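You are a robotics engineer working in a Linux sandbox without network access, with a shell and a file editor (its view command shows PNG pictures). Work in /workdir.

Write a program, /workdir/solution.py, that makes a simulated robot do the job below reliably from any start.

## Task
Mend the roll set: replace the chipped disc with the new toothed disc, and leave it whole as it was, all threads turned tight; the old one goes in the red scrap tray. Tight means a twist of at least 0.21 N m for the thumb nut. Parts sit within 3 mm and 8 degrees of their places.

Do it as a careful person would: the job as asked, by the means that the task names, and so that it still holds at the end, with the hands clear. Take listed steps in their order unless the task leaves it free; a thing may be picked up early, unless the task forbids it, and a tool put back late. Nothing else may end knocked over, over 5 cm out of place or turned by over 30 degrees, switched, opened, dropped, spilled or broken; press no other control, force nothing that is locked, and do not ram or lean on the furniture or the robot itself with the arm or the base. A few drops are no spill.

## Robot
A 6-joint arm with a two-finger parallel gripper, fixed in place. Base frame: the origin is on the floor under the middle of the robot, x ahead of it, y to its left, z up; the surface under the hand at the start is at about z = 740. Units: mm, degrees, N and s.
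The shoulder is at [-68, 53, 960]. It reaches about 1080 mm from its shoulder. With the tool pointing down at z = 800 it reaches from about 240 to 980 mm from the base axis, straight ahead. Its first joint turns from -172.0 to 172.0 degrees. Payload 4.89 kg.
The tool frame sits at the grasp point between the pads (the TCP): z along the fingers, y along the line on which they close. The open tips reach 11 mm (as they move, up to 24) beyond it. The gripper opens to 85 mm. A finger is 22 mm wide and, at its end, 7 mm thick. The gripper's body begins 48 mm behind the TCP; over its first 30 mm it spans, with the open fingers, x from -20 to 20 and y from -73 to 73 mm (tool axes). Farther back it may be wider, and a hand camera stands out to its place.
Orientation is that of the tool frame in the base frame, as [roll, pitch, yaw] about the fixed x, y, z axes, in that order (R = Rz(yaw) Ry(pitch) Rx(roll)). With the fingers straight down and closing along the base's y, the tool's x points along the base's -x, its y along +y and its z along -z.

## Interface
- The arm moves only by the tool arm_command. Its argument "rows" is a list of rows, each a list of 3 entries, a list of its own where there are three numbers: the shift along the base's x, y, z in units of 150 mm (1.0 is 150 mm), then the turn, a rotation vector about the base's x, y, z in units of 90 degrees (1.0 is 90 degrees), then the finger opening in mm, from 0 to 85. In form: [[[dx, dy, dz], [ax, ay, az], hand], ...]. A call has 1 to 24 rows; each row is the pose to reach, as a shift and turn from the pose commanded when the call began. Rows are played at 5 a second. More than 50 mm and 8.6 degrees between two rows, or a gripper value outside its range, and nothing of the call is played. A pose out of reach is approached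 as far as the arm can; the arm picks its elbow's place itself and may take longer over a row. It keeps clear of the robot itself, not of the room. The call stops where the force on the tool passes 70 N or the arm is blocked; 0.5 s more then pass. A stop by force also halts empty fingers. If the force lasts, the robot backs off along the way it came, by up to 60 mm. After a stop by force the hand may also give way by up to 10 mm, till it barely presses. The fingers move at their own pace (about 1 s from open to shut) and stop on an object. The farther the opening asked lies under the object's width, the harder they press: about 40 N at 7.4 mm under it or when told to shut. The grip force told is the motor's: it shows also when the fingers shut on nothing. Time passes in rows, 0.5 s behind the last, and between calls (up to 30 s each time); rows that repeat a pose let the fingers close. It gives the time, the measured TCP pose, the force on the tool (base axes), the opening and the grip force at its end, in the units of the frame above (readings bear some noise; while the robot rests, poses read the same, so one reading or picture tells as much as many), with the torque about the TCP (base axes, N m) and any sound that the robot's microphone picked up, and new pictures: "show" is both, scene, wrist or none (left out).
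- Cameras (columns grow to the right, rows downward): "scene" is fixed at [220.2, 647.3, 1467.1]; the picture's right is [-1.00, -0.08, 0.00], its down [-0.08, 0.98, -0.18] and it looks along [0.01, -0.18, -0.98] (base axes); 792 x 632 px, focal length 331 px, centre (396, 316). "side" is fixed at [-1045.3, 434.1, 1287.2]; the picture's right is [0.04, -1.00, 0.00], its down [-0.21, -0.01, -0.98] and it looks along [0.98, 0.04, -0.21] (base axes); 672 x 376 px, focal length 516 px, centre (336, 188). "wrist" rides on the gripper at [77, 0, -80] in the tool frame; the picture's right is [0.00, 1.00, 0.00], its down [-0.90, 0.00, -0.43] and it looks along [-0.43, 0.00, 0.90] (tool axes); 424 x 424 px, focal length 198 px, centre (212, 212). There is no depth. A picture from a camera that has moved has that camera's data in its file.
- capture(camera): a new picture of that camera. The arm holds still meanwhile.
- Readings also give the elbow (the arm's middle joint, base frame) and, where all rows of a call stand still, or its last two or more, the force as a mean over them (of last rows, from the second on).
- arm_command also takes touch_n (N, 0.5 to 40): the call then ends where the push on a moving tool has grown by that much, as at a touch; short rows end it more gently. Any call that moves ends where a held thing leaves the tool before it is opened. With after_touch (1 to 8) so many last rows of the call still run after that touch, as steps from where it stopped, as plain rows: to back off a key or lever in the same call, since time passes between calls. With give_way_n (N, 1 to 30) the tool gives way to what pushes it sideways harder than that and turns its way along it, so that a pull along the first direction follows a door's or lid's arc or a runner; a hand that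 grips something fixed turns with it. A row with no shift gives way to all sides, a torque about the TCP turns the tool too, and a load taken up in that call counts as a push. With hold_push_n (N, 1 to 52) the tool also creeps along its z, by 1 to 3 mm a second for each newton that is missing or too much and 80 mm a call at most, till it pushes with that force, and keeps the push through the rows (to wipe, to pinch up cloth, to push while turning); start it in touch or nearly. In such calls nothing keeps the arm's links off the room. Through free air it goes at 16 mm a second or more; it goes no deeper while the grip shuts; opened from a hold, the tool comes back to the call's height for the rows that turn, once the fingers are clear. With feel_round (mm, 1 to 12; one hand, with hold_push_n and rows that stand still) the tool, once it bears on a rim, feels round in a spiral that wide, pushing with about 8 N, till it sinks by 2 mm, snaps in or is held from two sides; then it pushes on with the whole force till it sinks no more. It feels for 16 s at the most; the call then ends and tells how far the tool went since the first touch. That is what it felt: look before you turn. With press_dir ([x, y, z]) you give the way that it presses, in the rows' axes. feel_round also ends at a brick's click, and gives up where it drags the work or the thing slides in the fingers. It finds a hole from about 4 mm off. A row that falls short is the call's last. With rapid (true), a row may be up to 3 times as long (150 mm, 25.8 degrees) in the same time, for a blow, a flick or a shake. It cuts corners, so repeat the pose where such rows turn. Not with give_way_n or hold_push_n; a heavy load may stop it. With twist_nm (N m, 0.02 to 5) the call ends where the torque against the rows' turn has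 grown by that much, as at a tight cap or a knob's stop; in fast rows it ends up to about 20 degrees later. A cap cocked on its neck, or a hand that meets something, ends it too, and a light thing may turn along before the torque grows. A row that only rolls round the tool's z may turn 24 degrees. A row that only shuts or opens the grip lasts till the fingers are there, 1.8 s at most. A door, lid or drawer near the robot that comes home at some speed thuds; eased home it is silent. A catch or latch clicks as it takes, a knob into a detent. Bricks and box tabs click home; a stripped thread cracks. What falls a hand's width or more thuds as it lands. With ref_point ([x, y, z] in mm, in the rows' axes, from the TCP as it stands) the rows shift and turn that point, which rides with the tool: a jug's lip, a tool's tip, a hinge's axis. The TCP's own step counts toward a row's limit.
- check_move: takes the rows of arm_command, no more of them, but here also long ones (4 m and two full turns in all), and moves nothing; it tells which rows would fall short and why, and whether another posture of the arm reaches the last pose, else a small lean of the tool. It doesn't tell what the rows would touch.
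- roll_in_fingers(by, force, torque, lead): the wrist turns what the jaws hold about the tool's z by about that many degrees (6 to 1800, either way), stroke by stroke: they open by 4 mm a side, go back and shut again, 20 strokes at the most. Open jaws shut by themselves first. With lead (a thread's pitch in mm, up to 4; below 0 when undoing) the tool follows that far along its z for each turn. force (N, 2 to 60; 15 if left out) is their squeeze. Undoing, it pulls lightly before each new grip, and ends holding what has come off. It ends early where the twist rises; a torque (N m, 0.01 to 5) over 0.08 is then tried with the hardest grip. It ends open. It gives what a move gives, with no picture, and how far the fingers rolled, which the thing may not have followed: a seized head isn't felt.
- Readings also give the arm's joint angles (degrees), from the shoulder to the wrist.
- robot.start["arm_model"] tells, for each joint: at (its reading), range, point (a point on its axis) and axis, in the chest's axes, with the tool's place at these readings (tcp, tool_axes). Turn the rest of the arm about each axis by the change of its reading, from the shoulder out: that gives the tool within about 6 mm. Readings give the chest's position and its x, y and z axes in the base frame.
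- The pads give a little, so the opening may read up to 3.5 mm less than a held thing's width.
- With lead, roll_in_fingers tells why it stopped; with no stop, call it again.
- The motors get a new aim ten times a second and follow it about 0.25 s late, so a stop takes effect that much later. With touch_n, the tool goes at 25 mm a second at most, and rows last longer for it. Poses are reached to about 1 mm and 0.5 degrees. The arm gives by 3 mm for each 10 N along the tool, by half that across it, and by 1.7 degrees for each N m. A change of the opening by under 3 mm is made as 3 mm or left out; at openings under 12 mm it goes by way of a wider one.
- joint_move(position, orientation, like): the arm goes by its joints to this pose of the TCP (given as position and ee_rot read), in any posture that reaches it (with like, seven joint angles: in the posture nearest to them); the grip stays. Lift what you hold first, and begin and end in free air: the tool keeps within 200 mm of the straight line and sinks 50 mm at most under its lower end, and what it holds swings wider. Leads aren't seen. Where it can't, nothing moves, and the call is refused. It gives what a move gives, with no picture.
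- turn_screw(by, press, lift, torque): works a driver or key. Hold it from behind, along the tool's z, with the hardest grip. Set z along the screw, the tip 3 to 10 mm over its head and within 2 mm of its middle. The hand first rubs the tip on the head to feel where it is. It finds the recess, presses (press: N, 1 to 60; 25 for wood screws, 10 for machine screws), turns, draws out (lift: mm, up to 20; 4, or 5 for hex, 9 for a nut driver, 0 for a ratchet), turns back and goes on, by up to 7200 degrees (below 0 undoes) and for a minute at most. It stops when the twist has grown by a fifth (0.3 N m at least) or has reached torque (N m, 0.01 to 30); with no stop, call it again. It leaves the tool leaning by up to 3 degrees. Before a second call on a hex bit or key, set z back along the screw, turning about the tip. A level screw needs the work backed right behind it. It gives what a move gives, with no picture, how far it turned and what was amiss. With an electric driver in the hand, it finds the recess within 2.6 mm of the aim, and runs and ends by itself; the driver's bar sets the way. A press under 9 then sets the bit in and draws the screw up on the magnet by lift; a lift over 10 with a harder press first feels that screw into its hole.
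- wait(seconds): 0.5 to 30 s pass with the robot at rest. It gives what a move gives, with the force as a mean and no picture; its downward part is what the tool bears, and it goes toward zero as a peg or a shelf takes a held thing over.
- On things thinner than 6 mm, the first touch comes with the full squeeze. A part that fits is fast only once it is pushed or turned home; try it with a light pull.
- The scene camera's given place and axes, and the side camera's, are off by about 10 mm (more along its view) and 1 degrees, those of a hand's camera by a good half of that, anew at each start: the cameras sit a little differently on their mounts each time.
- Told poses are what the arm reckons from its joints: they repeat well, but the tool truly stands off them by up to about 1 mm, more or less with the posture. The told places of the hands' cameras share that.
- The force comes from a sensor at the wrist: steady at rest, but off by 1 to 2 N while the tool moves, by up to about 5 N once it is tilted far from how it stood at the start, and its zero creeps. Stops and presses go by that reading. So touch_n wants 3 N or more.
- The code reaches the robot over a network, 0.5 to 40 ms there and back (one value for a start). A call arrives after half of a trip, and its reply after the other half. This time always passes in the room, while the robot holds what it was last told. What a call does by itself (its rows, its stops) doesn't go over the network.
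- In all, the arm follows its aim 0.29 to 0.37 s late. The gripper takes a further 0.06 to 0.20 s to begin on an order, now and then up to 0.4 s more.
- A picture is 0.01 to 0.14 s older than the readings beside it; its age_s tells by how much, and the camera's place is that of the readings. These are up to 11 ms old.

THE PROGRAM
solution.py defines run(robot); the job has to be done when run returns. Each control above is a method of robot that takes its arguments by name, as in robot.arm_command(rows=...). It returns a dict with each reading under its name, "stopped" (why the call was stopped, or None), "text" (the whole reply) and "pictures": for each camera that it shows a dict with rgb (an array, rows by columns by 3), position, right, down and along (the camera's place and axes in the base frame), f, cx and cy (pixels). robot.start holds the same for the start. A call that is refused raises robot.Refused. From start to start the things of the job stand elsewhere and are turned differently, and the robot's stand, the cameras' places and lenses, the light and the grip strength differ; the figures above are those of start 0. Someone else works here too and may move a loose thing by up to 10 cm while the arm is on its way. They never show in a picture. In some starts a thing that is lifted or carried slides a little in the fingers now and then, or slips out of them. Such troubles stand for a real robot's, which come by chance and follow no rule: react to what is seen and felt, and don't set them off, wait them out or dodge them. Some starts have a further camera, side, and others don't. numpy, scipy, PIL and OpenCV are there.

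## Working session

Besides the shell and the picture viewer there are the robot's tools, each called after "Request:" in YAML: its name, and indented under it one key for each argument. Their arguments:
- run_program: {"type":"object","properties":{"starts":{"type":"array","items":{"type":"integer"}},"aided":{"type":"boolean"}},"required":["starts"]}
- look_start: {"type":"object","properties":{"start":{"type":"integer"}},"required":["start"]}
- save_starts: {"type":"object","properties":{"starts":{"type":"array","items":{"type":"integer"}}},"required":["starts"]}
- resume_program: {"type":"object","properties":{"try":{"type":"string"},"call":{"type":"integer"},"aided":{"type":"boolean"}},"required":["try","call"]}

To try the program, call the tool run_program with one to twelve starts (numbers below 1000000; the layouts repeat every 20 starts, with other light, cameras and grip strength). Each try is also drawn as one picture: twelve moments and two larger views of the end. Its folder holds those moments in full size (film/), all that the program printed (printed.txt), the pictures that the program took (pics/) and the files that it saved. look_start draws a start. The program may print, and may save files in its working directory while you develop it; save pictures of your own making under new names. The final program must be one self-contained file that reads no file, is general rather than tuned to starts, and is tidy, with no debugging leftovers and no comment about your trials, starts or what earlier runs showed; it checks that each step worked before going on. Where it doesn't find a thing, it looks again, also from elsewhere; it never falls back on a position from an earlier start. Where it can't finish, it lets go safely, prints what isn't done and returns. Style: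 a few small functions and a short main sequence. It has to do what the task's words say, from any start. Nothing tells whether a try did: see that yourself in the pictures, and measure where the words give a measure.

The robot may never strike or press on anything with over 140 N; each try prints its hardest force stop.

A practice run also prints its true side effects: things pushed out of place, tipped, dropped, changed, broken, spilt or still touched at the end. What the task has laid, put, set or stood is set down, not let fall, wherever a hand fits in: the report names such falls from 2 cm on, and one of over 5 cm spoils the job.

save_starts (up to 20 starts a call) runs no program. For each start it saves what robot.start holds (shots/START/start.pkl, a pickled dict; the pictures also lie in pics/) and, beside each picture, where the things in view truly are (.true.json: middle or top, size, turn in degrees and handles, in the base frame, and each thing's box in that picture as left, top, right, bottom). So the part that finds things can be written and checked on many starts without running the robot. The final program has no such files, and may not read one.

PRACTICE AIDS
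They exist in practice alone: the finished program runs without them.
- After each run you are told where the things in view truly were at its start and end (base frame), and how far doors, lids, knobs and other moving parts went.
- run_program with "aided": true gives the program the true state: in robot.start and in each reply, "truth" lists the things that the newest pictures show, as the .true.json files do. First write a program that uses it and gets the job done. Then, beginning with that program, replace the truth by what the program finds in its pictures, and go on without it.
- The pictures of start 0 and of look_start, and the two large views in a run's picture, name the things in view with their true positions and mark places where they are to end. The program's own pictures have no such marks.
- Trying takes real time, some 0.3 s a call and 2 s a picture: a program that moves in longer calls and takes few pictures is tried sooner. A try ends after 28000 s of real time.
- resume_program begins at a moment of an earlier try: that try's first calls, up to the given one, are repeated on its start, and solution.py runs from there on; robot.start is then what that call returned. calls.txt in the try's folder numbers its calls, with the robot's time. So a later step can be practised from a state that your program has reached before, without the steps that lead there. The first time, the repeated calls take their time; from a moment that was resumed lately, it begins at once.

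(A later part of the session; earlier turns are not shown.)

View /workdir/v/sc0.jpg

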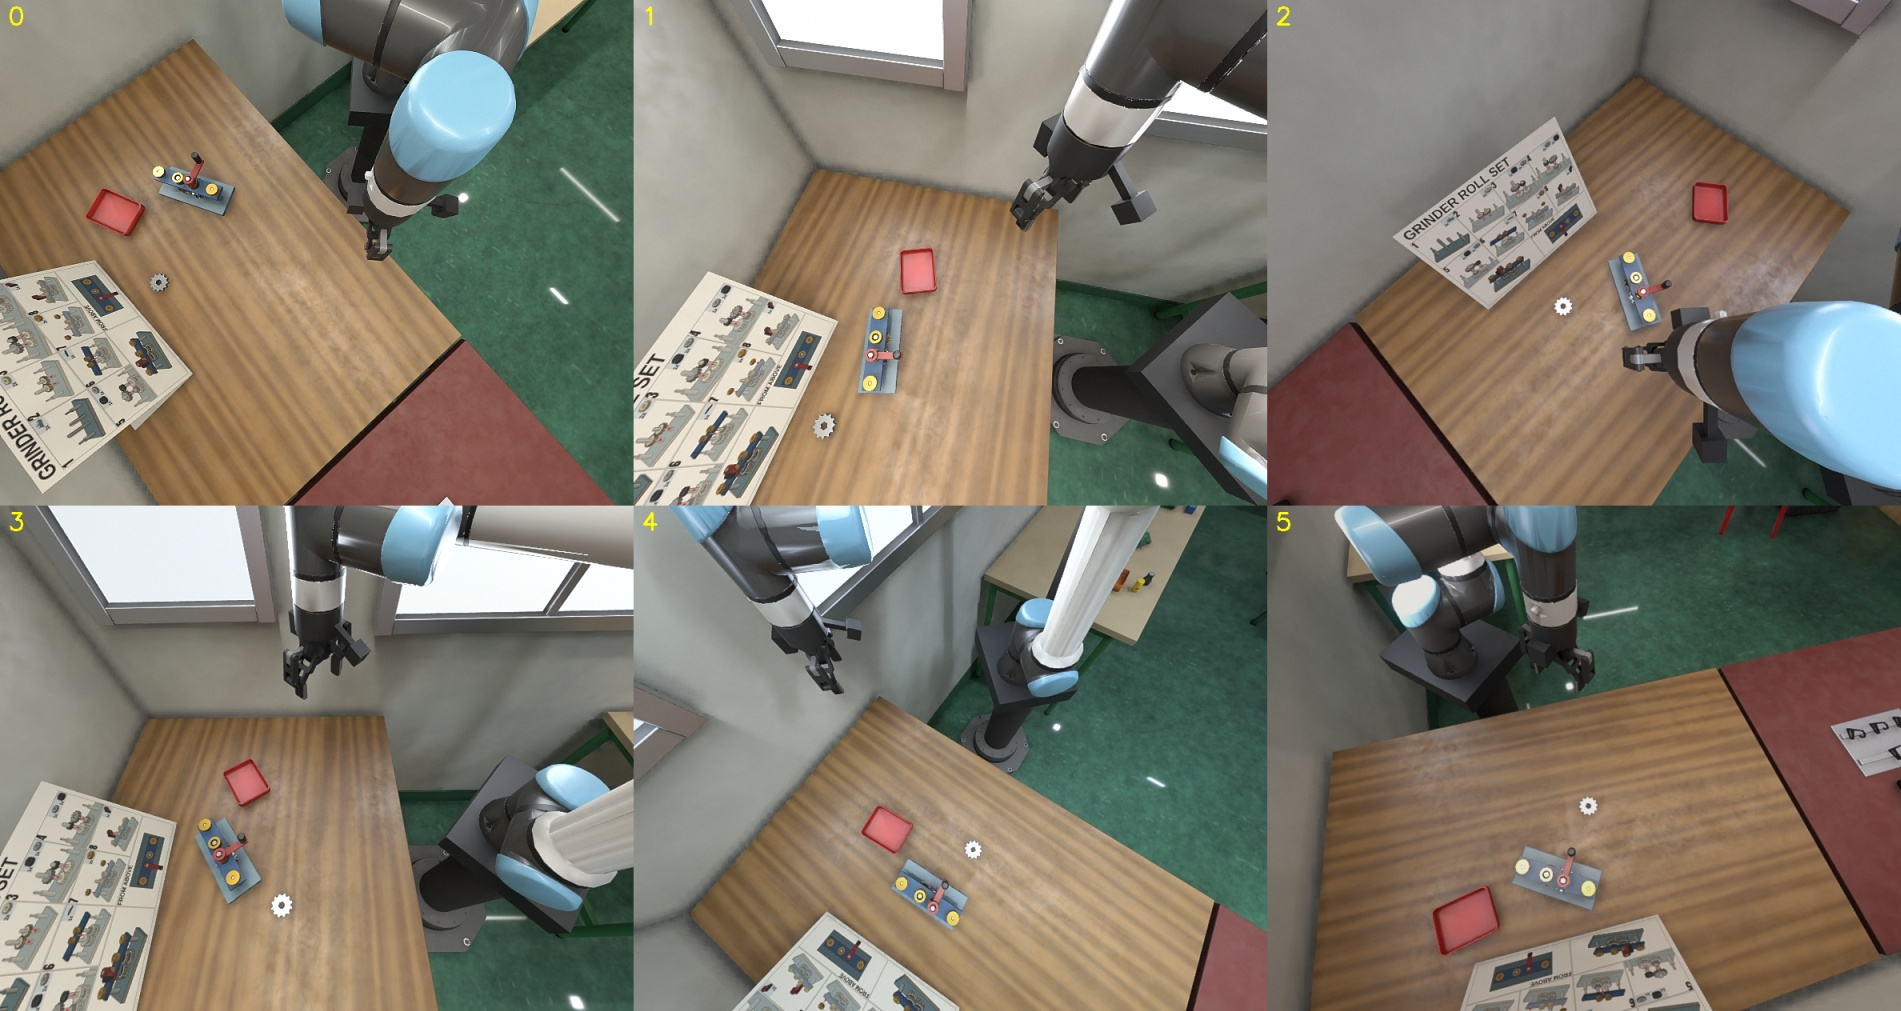

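View /workdir/v/sc6.jpg

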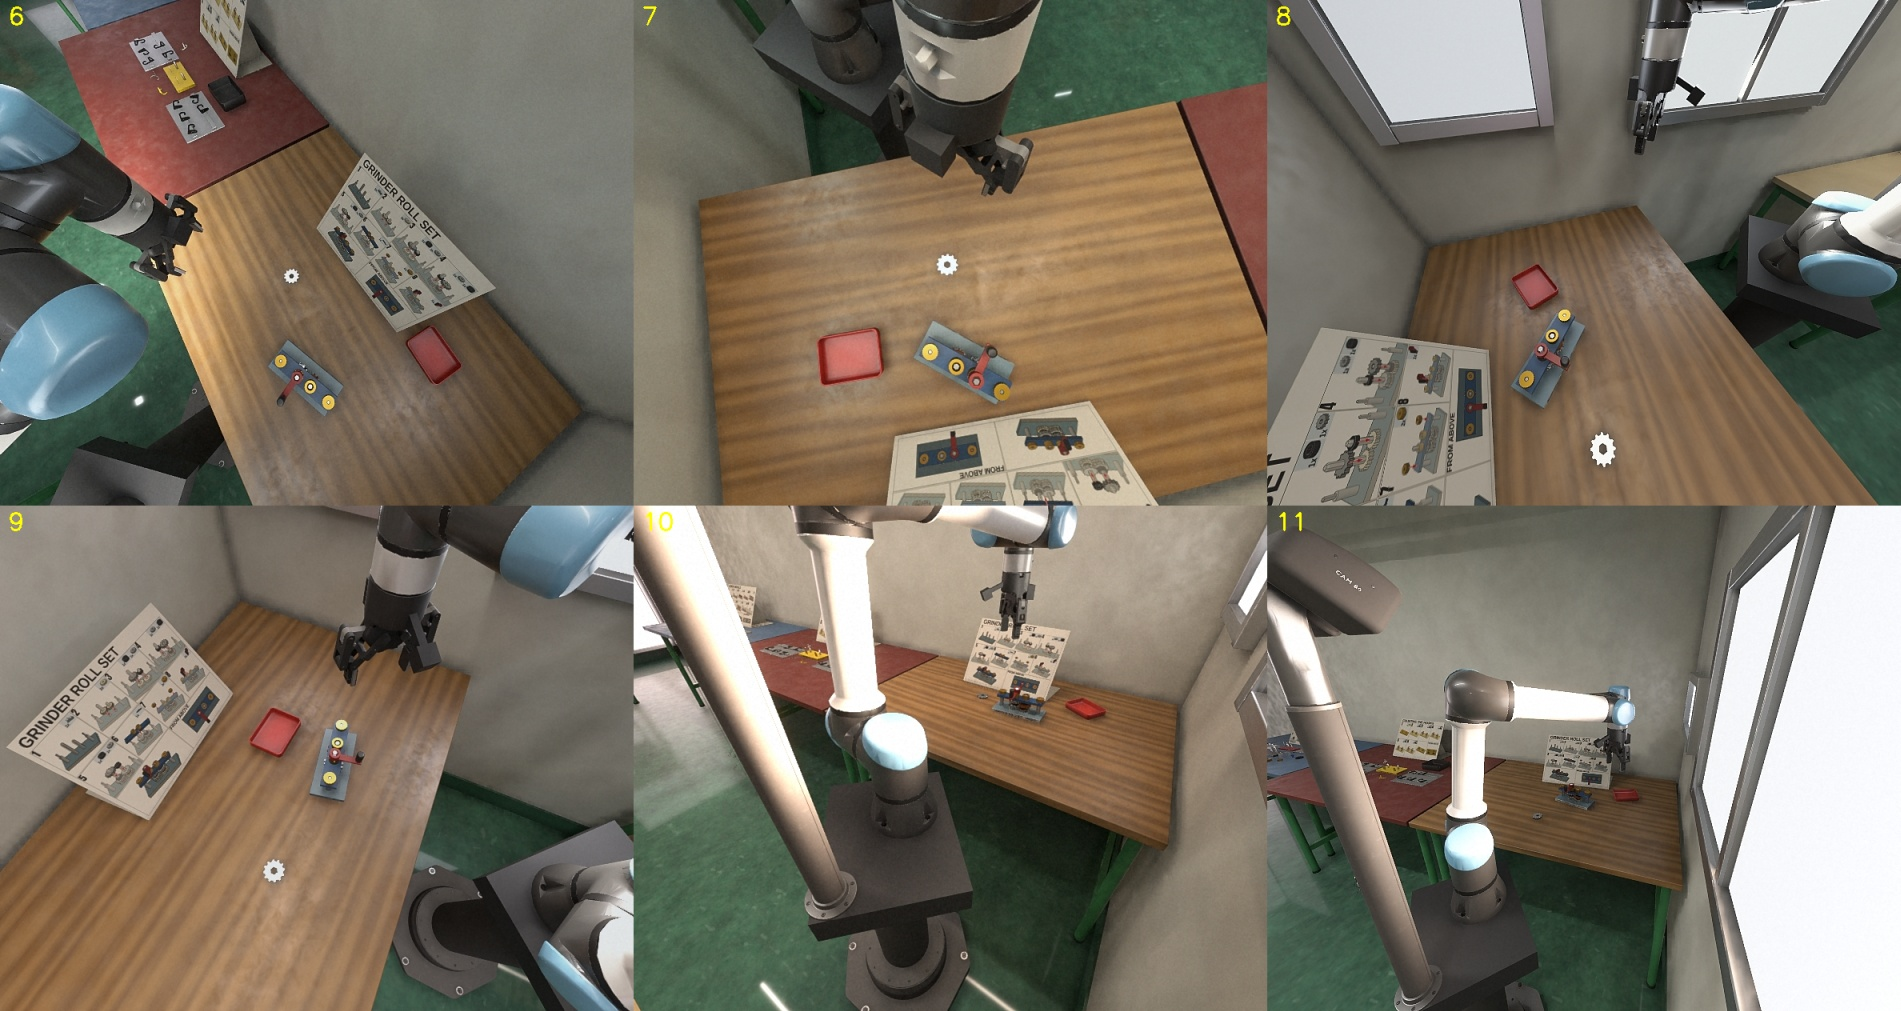

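View /workdir/v/sc12.jpg

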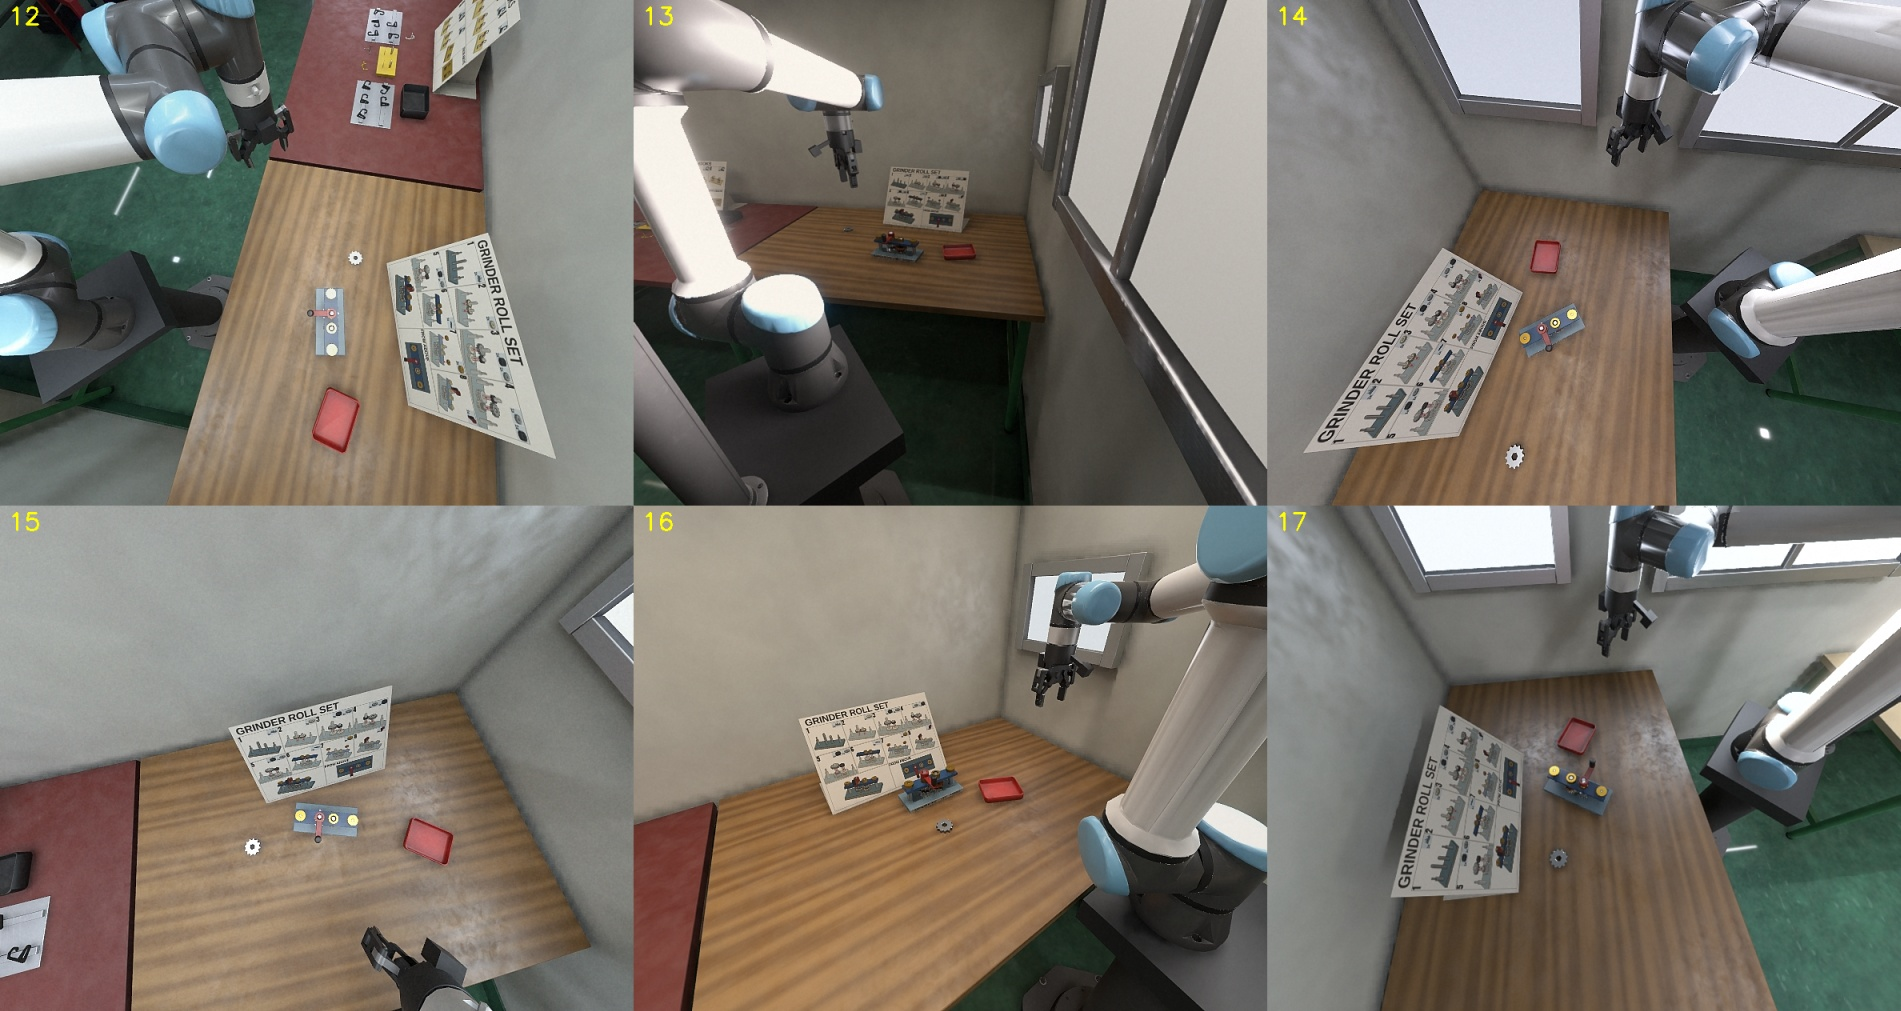

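```bash
cd /workdir; mkdir -p dev; cat > dev/base.py <<'EOF'
import pickle
import numpy as np, cv2
from scipy.spatial.transform import Rotation as Rot

CAM_P = np.array([77., 0, -80])
def down(yaw, lean=0.0):
    """fingers down; the camera side (tool +x) points along `yaw`"""
    return Rot.from_euler('z', yaw, degrees=True) * Rot.from_euler('y', lean, degrees=True) * Rot.from_euler('x', 180, degrees=True)

class Arm:
    def __init__(s, robot):
        s.robot = robot; s.r = robot.start; s.grip = 85.; s.n = 0
        s.sync()
    def sync(s):
        s.p = np.array(s.r['position'], float); s.R = Rot.from_euler('xyz', s.r['ee_rot'], degrees=True)
    def log(s, tag=''):
        r = s.r
        print(tag, 't', r['t'], 'p', r['position'], 'cmd', np.round(s.p, 1), 'rot', r['ee_rot'], 'F', r['wrist_force'], 'T', r['ft_torque'], 'w', r['width'], r['grasp_force'], 'J', r['joint angles'], 'STOP', r['stopped'])
    def go(s, p=None, R=None, grip=None, step=45., astep=8., hold=0, **kw):
        p = s.p if p is None else np.array(p, float); R = s.R if R is None else R
        if grip is not None: s.grip = float(grip)
        d = p - s.p; rv = (R * s.R.inv()).as_rotvec(degrees=True)
        n = int(max(1, np.ceil(np.linalg.norm(d) / step), np.ceil(np.linalg.norm(rv) / astep)))
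        fr = [(i + 1) / n for i in range(n)] + [1.] * hold
        done = 0.
        while fr:
            part, fr = fr[:24], fr[24:]
            rows = [[list(d * (f - done) / 150), list(rv * (f - done) / 90), s.grip] for f in part]
            done = part[-1]
            s.r = s.robot.arm_command(rows=rows, **kw)
            if s.r['stopped']:
                s.sync(); return s.r
        s.p, s.R = p, R
        return s.r
    def shot(s, name, cam='wrist'):
        r = s.robot.capture(camera=cam)
        pickle.dump(r, open(f'{name}.pkl', 'wb'))
        return r['pictures'][cam]
    def look(s, target, dist, yaw, lean=0., name=None):
        R = down(yaw, lean)
        along = R.apply([-0.429, 0, 0.903])
        p = np.array(target) - dist * along - R.apply(CAM_P)
        s.go(p, R, hold=1); s.log(name)
        if name: return s.shot(name)
EOF
cat > dev/e1.py <<'EOF'
def run(robot):
    a = Arm(robot)
    print(robot.start.get('truth'))
    c = np.array([584, 381, 800.]); y = -14
    a.go([584, 381, 1023]); a.log()
    a.look(c, 260, 180+y+90, 0, 'a')
    a.look(c, 200, 180+y+90, 0, 'b')
    a.look(c, 200, 180+y+90, -25, 'c')
    a.look(c, 260, 180+y, 0, 'd')
    a.look(c, 260, 180+y-90, 0, 'e')
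    a.look(c, 200, 180+y-90, 0, 'f')
    a.look(c, 200, 180+y-90, -25, 'g')
    a.look(c, 300, 180+y-90, 0, 'h')
    a.look(c, 300, 180+45, 0, 'i')
    a.look([830, 820, 900], 400, 180+45, 40, 'j')
    a.look([649, 651, 750], 200, 180+45, 0, 'k')
    a.look([649, 651, 750], 140, 180+45, 0, 'l')
EOF
cat dev/base.py dev/e1.py > solution.py; python3 - <<'EOF'
import sys; sys.path.insert(0,'/workdir/dev')
from base import *
for l in (0,-25,40):
    R=down(0,l); print(l,R.as_matrix().round(2).T, R.apply([-0.429,0,0.903]))
EOF
```

```text
0 [[ 1.  0.  0.]
 [ 0. -1.  0.]
 [ 0. -0. -1.]] [-4.29000000e-01 -1.10585606e-16 -9.03000000e-01]
-25 [[ 0.91  0.    0.42]
 [-0.   -1.    0.  ]
 [ 0.42 -0.   -0.91]] [-7.18175029e-03 -1.10585606e-16 -9.99699166e-01]
40 [[ 0.77  0.   -0.64]
 [ 0.   -1.    0.  ]
 [-0.64 -0.   -0.77]] [-9.09070278e-01 -1.10585606e-16 -4.15982248e-01]
```

Request:
run_program:
  starts: [0]
  aided: true

```text
start 0: the program ran to its end; ended at 31 s after 25 calls; force stops 0; side effects: none; picture: runs/002_start0/film.png
truly, at the start (base frame, mm): roll frame middle [584.0, 381.0, 792.0], turned -14.0 degrees; toothed disc middle [565.0, 386.0, 771.0], turned -14.0 degrees; toothed disc middle [649.0, 651.0, 745.0], turned -56.0 degrees; bearing plate middle [584.0, 381.0, 810.0], turned -14.0 degrees; hand crank middle [558.0, 360.0, 842.0], turned -14.0 degrees; thumb nut middle [511.0, 400.0, 814.0], turned -14.0 degrees; thumb nut middle [658.0, 362.0, 814.0], turned -14.0 degrees; chipped disc middle [604.0, 376.0, 781.0], turned -4.0 degrees; red scrap tray top [802.0, 464.0, 744.0], turned -19.0 degrees
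truly, at the end (base frame, mm): roll frame middle [584.0, 381.0, 792.0], turned -14.0 degrees; toothed disc middle [565.0, 386.0, 771.0], turned -14.0 degrees; toothed disc middle [649.0, 651.0, 745.0], turned -56.0 degrees; bearing plate middle [584.0, 381.0, 810.0], turned -14.0 degrees; hand crank middle [558.0, 360.0, 842.0], turned -14.0 degrees; thumb nut middle [511.0, 400.0, 814.0], turned -14.0 degrees; thumb nut middle [658.0, 362.0, 814.0], turned -14.0 degrees; chipped disc middle [604.0, 376.0, 781.0], turned -4.0 degrees; leaflet middle [743.0, 813.0, 873.0], turned -41.0 degrees; scrap tray middle [802.0, 464.0, 752.0], turned -19.0 degrees
: [124.0, 94.0], 'yaw': -19.0}]
 t 2.9 p [584.0, 380.9, 1023.1] cmd [ 584.  381. 1023.] rot [180.0, -0.2, 180.0] F [0.0, -0.2, 0.2] T [0.01, -0.02, 0.0] w 85.2 0.0 J [24.0, 21.1, 0.0, 82.3, 103.3, 89.9, 24.0] STOP None
a t 5.8 p [575.4, 347.5, 955.3] cmd [575.6 347.5 954.8] rot [179.8, 0.0, -104.1] F [-0.4, 0.2, 0.6] T [-0.04, -0.06, 0.01] w 85.2 0.0 J [21.5, 20.6, 0.0, 93.5, 113.9, 89.9, -54.4] STOP None
b t 7.1 p [581.4, 372.3, 900.7] cmd [581.9 372.5 900.6] rot [179.8, -0.1, -104.1] F [0.0, -0.1, 0.8] T [0.03, 0.01, 0.01] w 85.2 0.1 J [23.4, 26.4, 0.0, 93.9, 120.1, 89.9, -52.4] STOP None
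c t 8.8 p [591.7, 414.9, 894.9] cmd [592.4 414.5 894.9] rot [-179.9, -25.1, -104.0] F [-0.3, -0.5, 0.7] T [0.11, -0.03, 0.03] w 85.2 0.1 J [32.6, 41.5, 0.0, 68.1, 91.0, 107.0, -40.6] STOP None
d t 12.1 p [550.2, 389.1, 954.6] cmd [550.5 389.4 954.8] rot [-179.9, -0.1, 165.8] F [0.1, -0.3, 0.1] T [0.06, 0.02, 0.0] w 85.2 0.0 J [26.1, 21.2, 0.0, 92.7, 113.8, 90.0, 40.3] STOP None
e t 15.4 p [591.7, 414.7, 955.1] cmd [592.4 414.5 954.8] rot [-179.8, 0.2, 76.0] F [-0.3, -0.3, 0.2] T [0.05, -0.04, 0.0] w 85.2 0.0 J [26.5, 27.4, 0.0, 83.5, 110.7, 90.0, 130.5] STOP None
f t 16.7 p [586.2, 389.0, 900.8] cmd [586.1 389.5 900.6] rot [-179.8, 0.1, 76.0] F [0.1, -0.2, 0.3] T [0.04, 0.03, 0.01] w 85.2 0.1 J [24.6, 28.0, 0.0, 91.3, 119.1, 90.0, 128.6] STOP None
g t 18.4 p [575.9, 347.6, 894.8] cmd [575.6 347.5 894.9] rot [-179.9, -24.9, 76.0] F [0.5, 0.0, -0.5] T [0.05, 0.05, 0.01] w 85.2 0.1 J [12.8, 20.2, 0.0, 112.2, 144.2, 67.9, 119.1] STOP None
h t 20.1 p [596.1, 431.4, 991.5] cmd [596.5 431.2 990.9] rot [179.9, 0.0, 75.9] F [0.3, -0.1, -0.3] T [0.01, 0.04, -0.01] w 85.2 0.0 J [27.6, 27.5, 0.0, 77.8, 105.4, 90.1, 131.7] STOP None
i t 24.8 p [547.2, 344.6, 991.0] cmd [547.4 344.4 990.9] rot [-179.9, 0.1, -135.0] F [0.3, 0.3, 0.2] T [-0.02, 0.05, 0.01] w 85.2 0.0 J [22.3, 15.5, 0.0, 94.9, 110.5, 90.0, -22.6] STOP None
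j t 27.3 p [650.3, 640.9, 1054.9] cmd [ 650.9  640.9 1054.6] rot [180.0, 40.0, -135.2] F [1.0, 0.5, -0.7] T [-0.03, 0.03, 0.05] w 85.2 0.1 J [37.1, 36.8, 0.0, 71.7, 148.2, 85.0, -5.9] STOP None
k t 29.4 p [641.7, 644.8, 850.5] cmd [642.8 644.8 850.6] rot [-179.8, -0.2, -135.2] F [0.0, -0.2, 0.3] T [0.03, 0.0, 0.01] w 85.2 0.1 J [39.1, 61.4, 0.0, 39.0, 100.2, 90.2, -5.7] STOP None
l t 30.7 p [660.7, 663.1, 796.2] cmd [661.  663.  796.4] rot [-179.8, -0.2, -135.2] F [-0.2, 0.1, 0.5] T [-0.02, -0.03, 0.01] w 85.2 0.1 J [39.3, 69.9, 0.0, 30.0, 99.7, 90.2, -5.6] STOP None
```

```bash
cd /workdir; ls runs/002_start0 runs/002_start0/*/; cat runs/002_start0/calls.txt | head; cat > dev/sheet.py <<'EOF'
import sys,pickle,cv2,numpy as np
# usage: sheet.py out scale cols crop(x0,y0,x1,y1 or -) files...
out,sc,cols,crop=sys.argv[1],float(sys.argv[2]),int(sys.argv[3]),sys.argv[4]
ims=[]
for f in sys.argv[5:]:
    if f.endswith('pkl'):
        d=pickle.load(open(f,'rb')); p=list(d['pictures'].values())[0] if 'pictures' in d else d
        im=p['rgb'][:,:,::-1].copy()
    else: im=cv2.imread(f)
    if crop!='-':
        x0,y0,x1,y1=map(int,crop.split(',')); im=im[y0:y1,x0:x1]
    im=cv2.resize(im,None,fx=sc,fy=sc,interpolation=cv2.INTER_CUBIC if sc>1 else cv2.INTER_AREA)
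    cv2.putText(im,f.split('/')[-1][:24],(5,18),0,.6,(0,255,255),1)
    ims.append(im)
h=max(i.shape[0] for i in ims); w=max(i.shape[1] for i in ims)
ims=[np.pad(i,((0,h-i.shape[0]),(0,w-i.shape[1]),(0,0))) for i in ims]
while len(ims)%cols: ims.append(ims[0]*0)
cv2.imwrite(out,np.vstack([np.hstack(ims[i:i+cols]) for i in range(0,len(ims),cols)]))
EOF
R=runs/002_start0; python3 dev/sheet.py v/a.jpg 2.2 2 - $R/b.pkl $R/c.pkl $R/f.pkl $R/g.pkl;  python3 dev/sheet.py v/b.jpg 4 1 - $R/j.pkl
```

```text
runs/002_start0:
a.pkl
b.pkl
c.pkl
calls.txt
d.pkl
e.pkl
f.pkl
film
film.png
g.pkl
h.pkl
i.pkl
j.pkl
k.pkl
l.pkl
pics
printed.txt
solution.py

runs/002_start0/film/:
00_0s.png
01_6s.png
02_6s.png
03_12s.png
04_12s.png
05_18s.png
06_18s.png
07_25s.png
08_25s.png
09_31s.png
10_31s.png
11_31s.png

runs/002_start0/pics/:
000_scene.json
000_scene.png
000_side.json
000_side.png
000_wrist.json
000_wrist.png
004_wrist.json
004_wrist.png
006_wrist.json
006_wrist.png
008_wrist.json
008_wrist.png
011_wrist.json
011_wrist.png
013_wrist.json
013_wrist.png
015_wrist.json
015_wrist.png
018_wrist.json
018_wrist.png
020_wrist.json
020_wrist.png
023_wrist.json
023_wrist.png
025_wrist.json
025_wrist.png
027_wrist.json
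027_wrist.png
030_wrist.json
030_wrist.png
1 2.9 s arm_command
2 5.8 s arm_command
3 5.8 s capture
4 7.1 s arm_command
5 7.1 s capture
6 8.8 s arm_command
7 8.8 s capture
8 12.1 s arm_command
9 12.1 s capture
10 15.4 s arm_command
```

View /workdir/v/a.jpg

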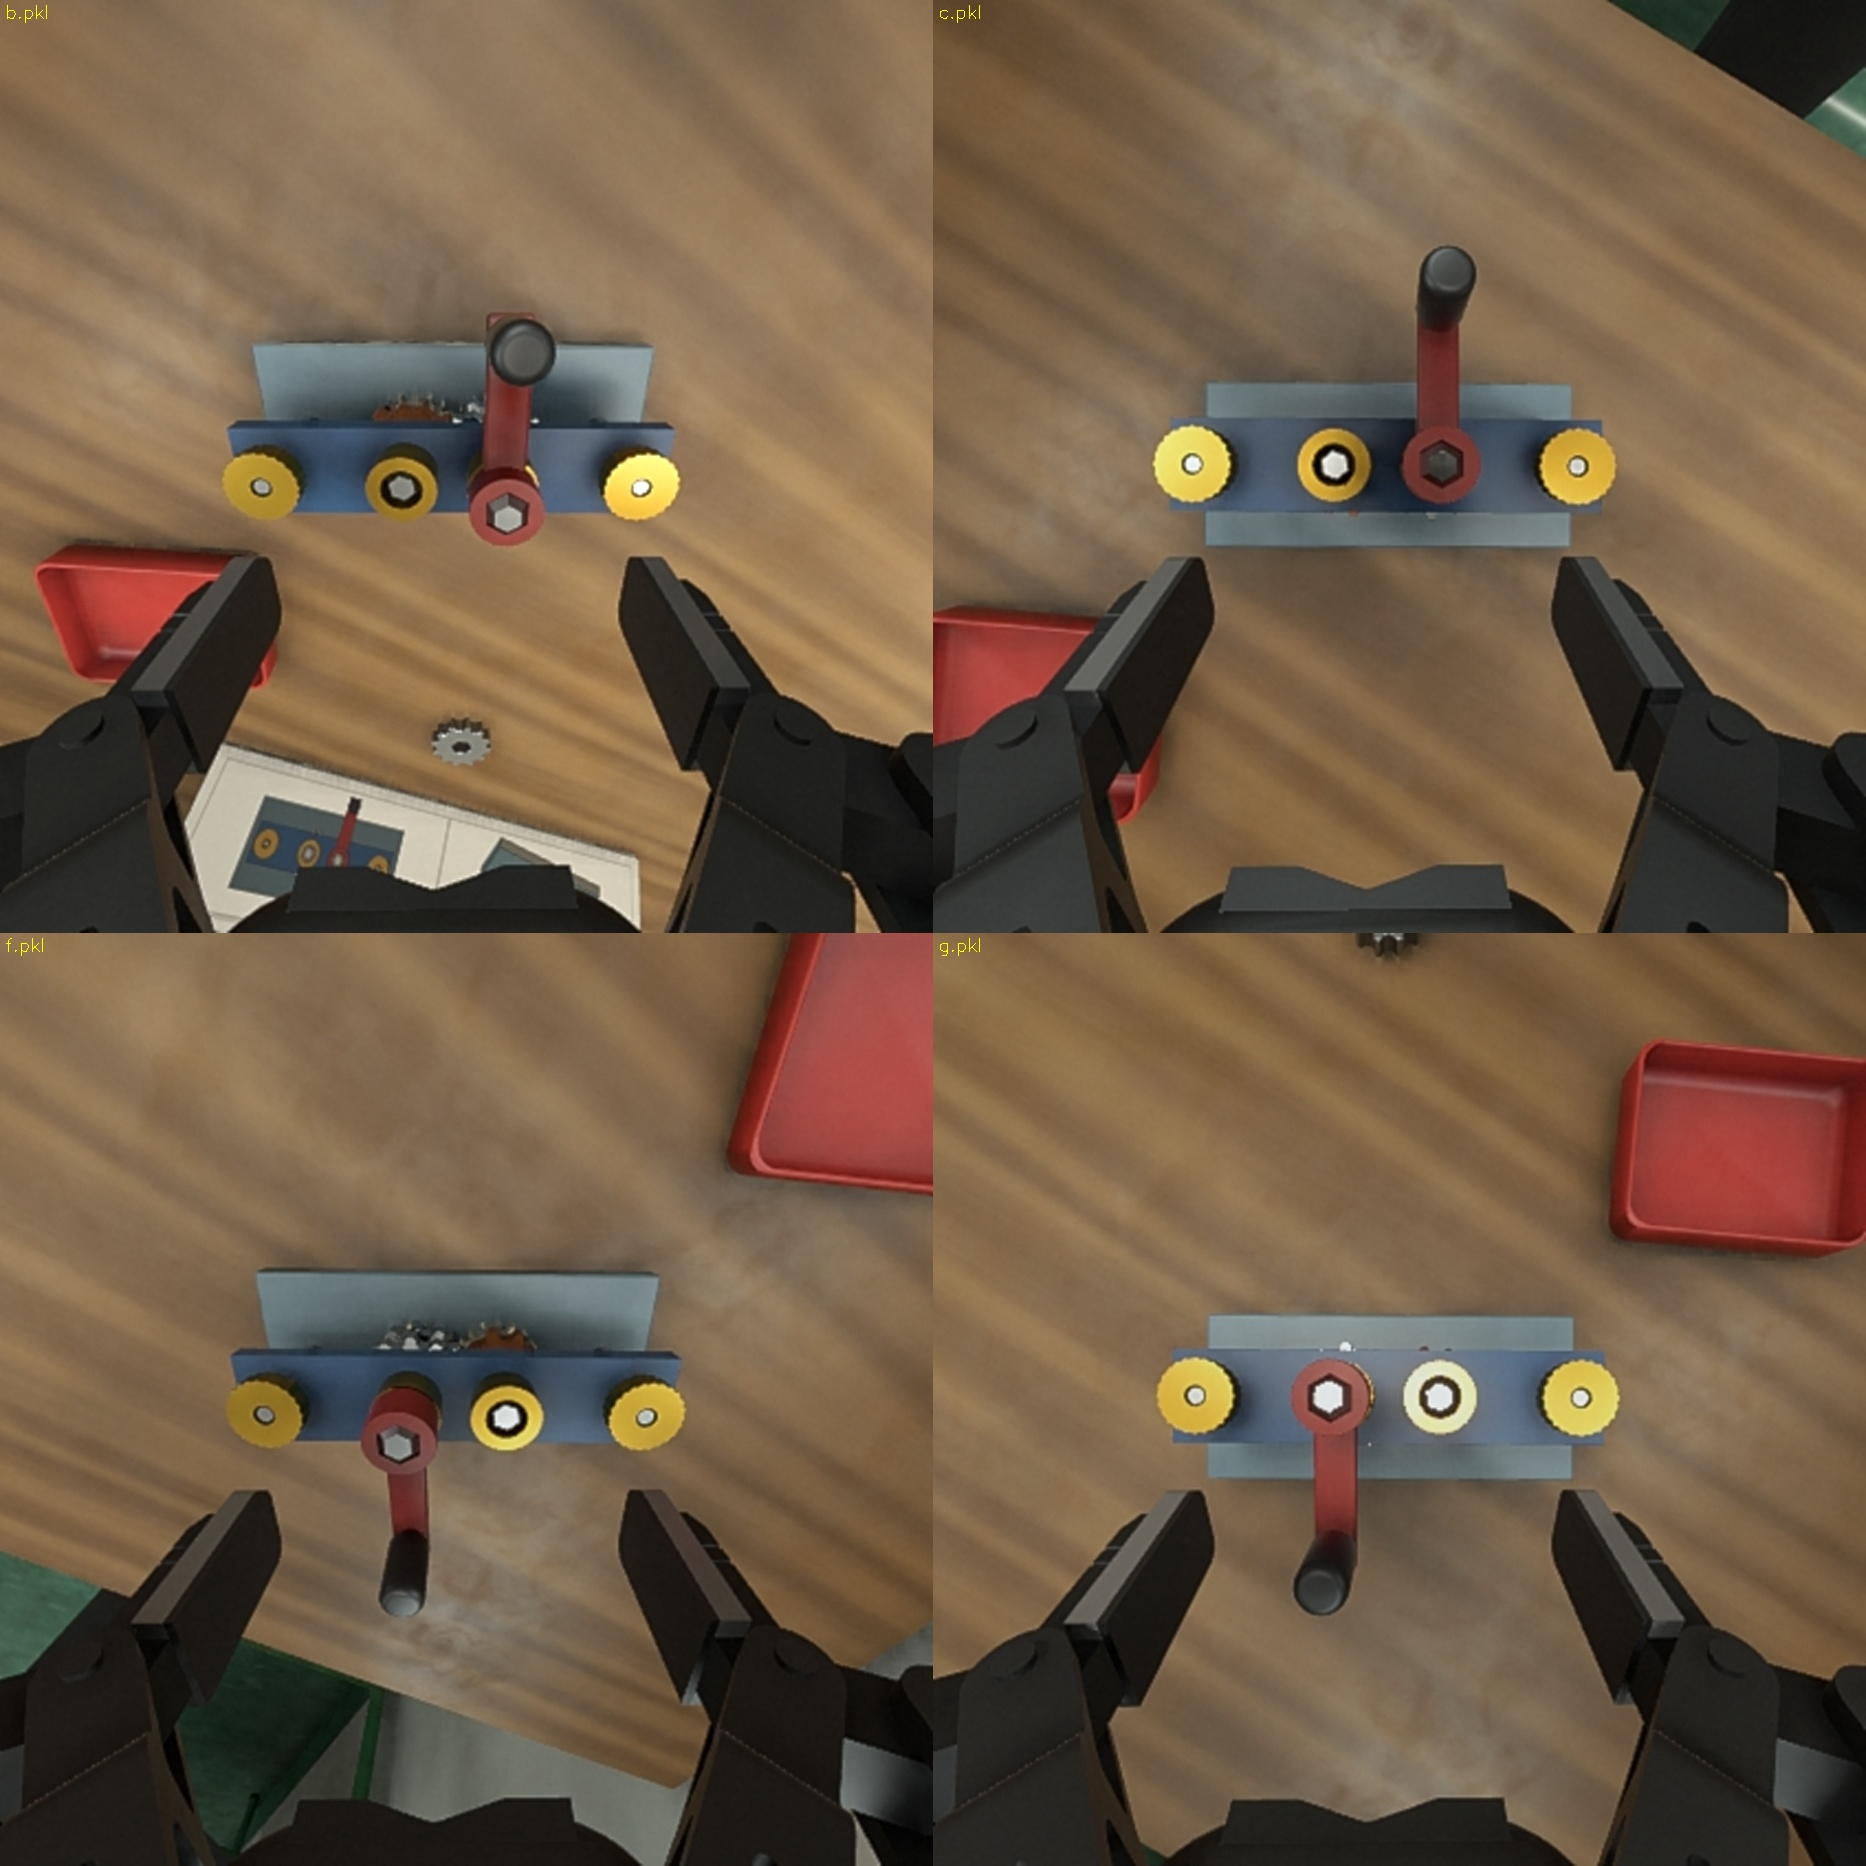

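View /workdir/v/b.jpg

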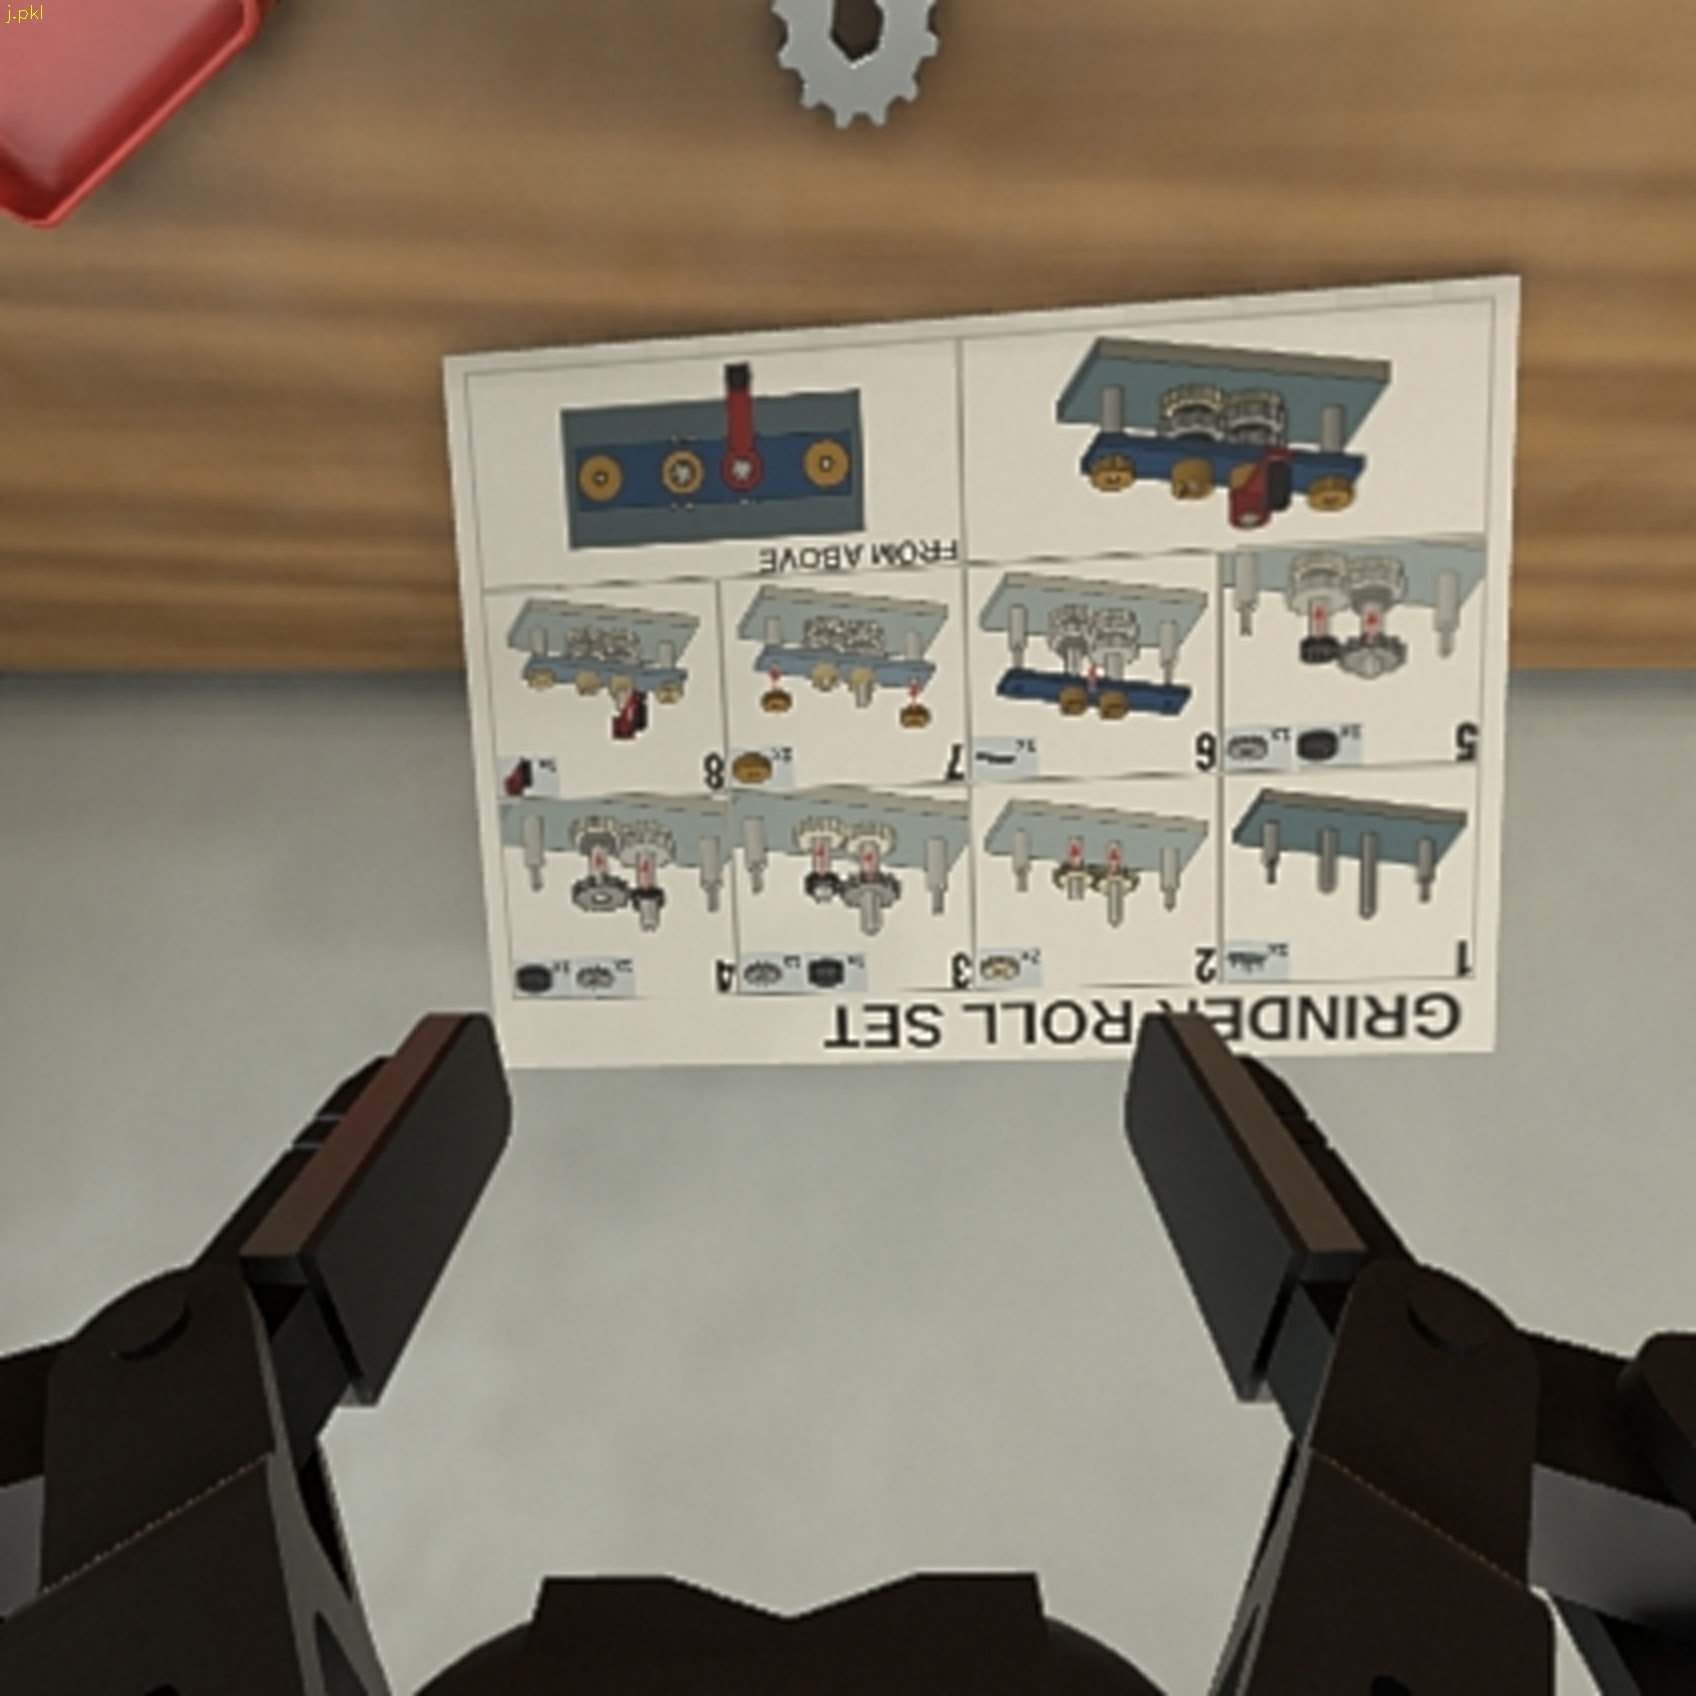

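```bash
cd /workdir; cat > dev/e2.py <<'EOF'
def run(robot):
    a = Arm(robot)
    c = np.array([357, 520, 800.]); y = 14
    a.go([357, 520, 1023]); a.log()
    a.look(c, 260, 180+y, 0, 'a')
    a.look(c+[0,0,10], 270, 180+y, 45, 'b')
    a.look(c, 300, 180+y+90, 0, 'c')
    a.look(c+[0,0,10], 230, 180+y+90, 45, 'd')
    a.look(c, 300, 180+y+90, 0)
    a.look(c+[0,0,30], 200, 180+y+45, 25, 'e')
    a.look(c+[-20,-20,30], 170, 180+y, 25, 'f')
    a.look(c+[-20,-20,50], 135, 180+y, -25, 'g')
    a.look(c, 300, 180+y, 0)
    a.look([322,716,750], 300, 180+45, 0)
    a.look([322,716,750], 140, 180+45, -25, 'h')
    a.look([322,716,750], 125, 180+45, 0, 'i')
    a.look([322,716,750], 300, 180+45, 0)
    for w in (70,55,48,40,30,20,0):
        a.go(grip=w, hold=3); a.log(); a.shot(f'w{w}')
    a.go(grip=85, hold=3)
    # tip depth as a function of opening
    for w in (85,60,48,40,28,0):
        a.go([250,600,775], grip=w, hold=2)
        a.go([250,600,745], step=2, touch_n=3); a.log(f'touch {w}')
        a.r = robot.wait(seconds=0.5); a.log()
        a.go([250,600,775]); a.log()
EOF
cat dev/base.py dev/e2.py > solution.py
```

```text
(no output)
```

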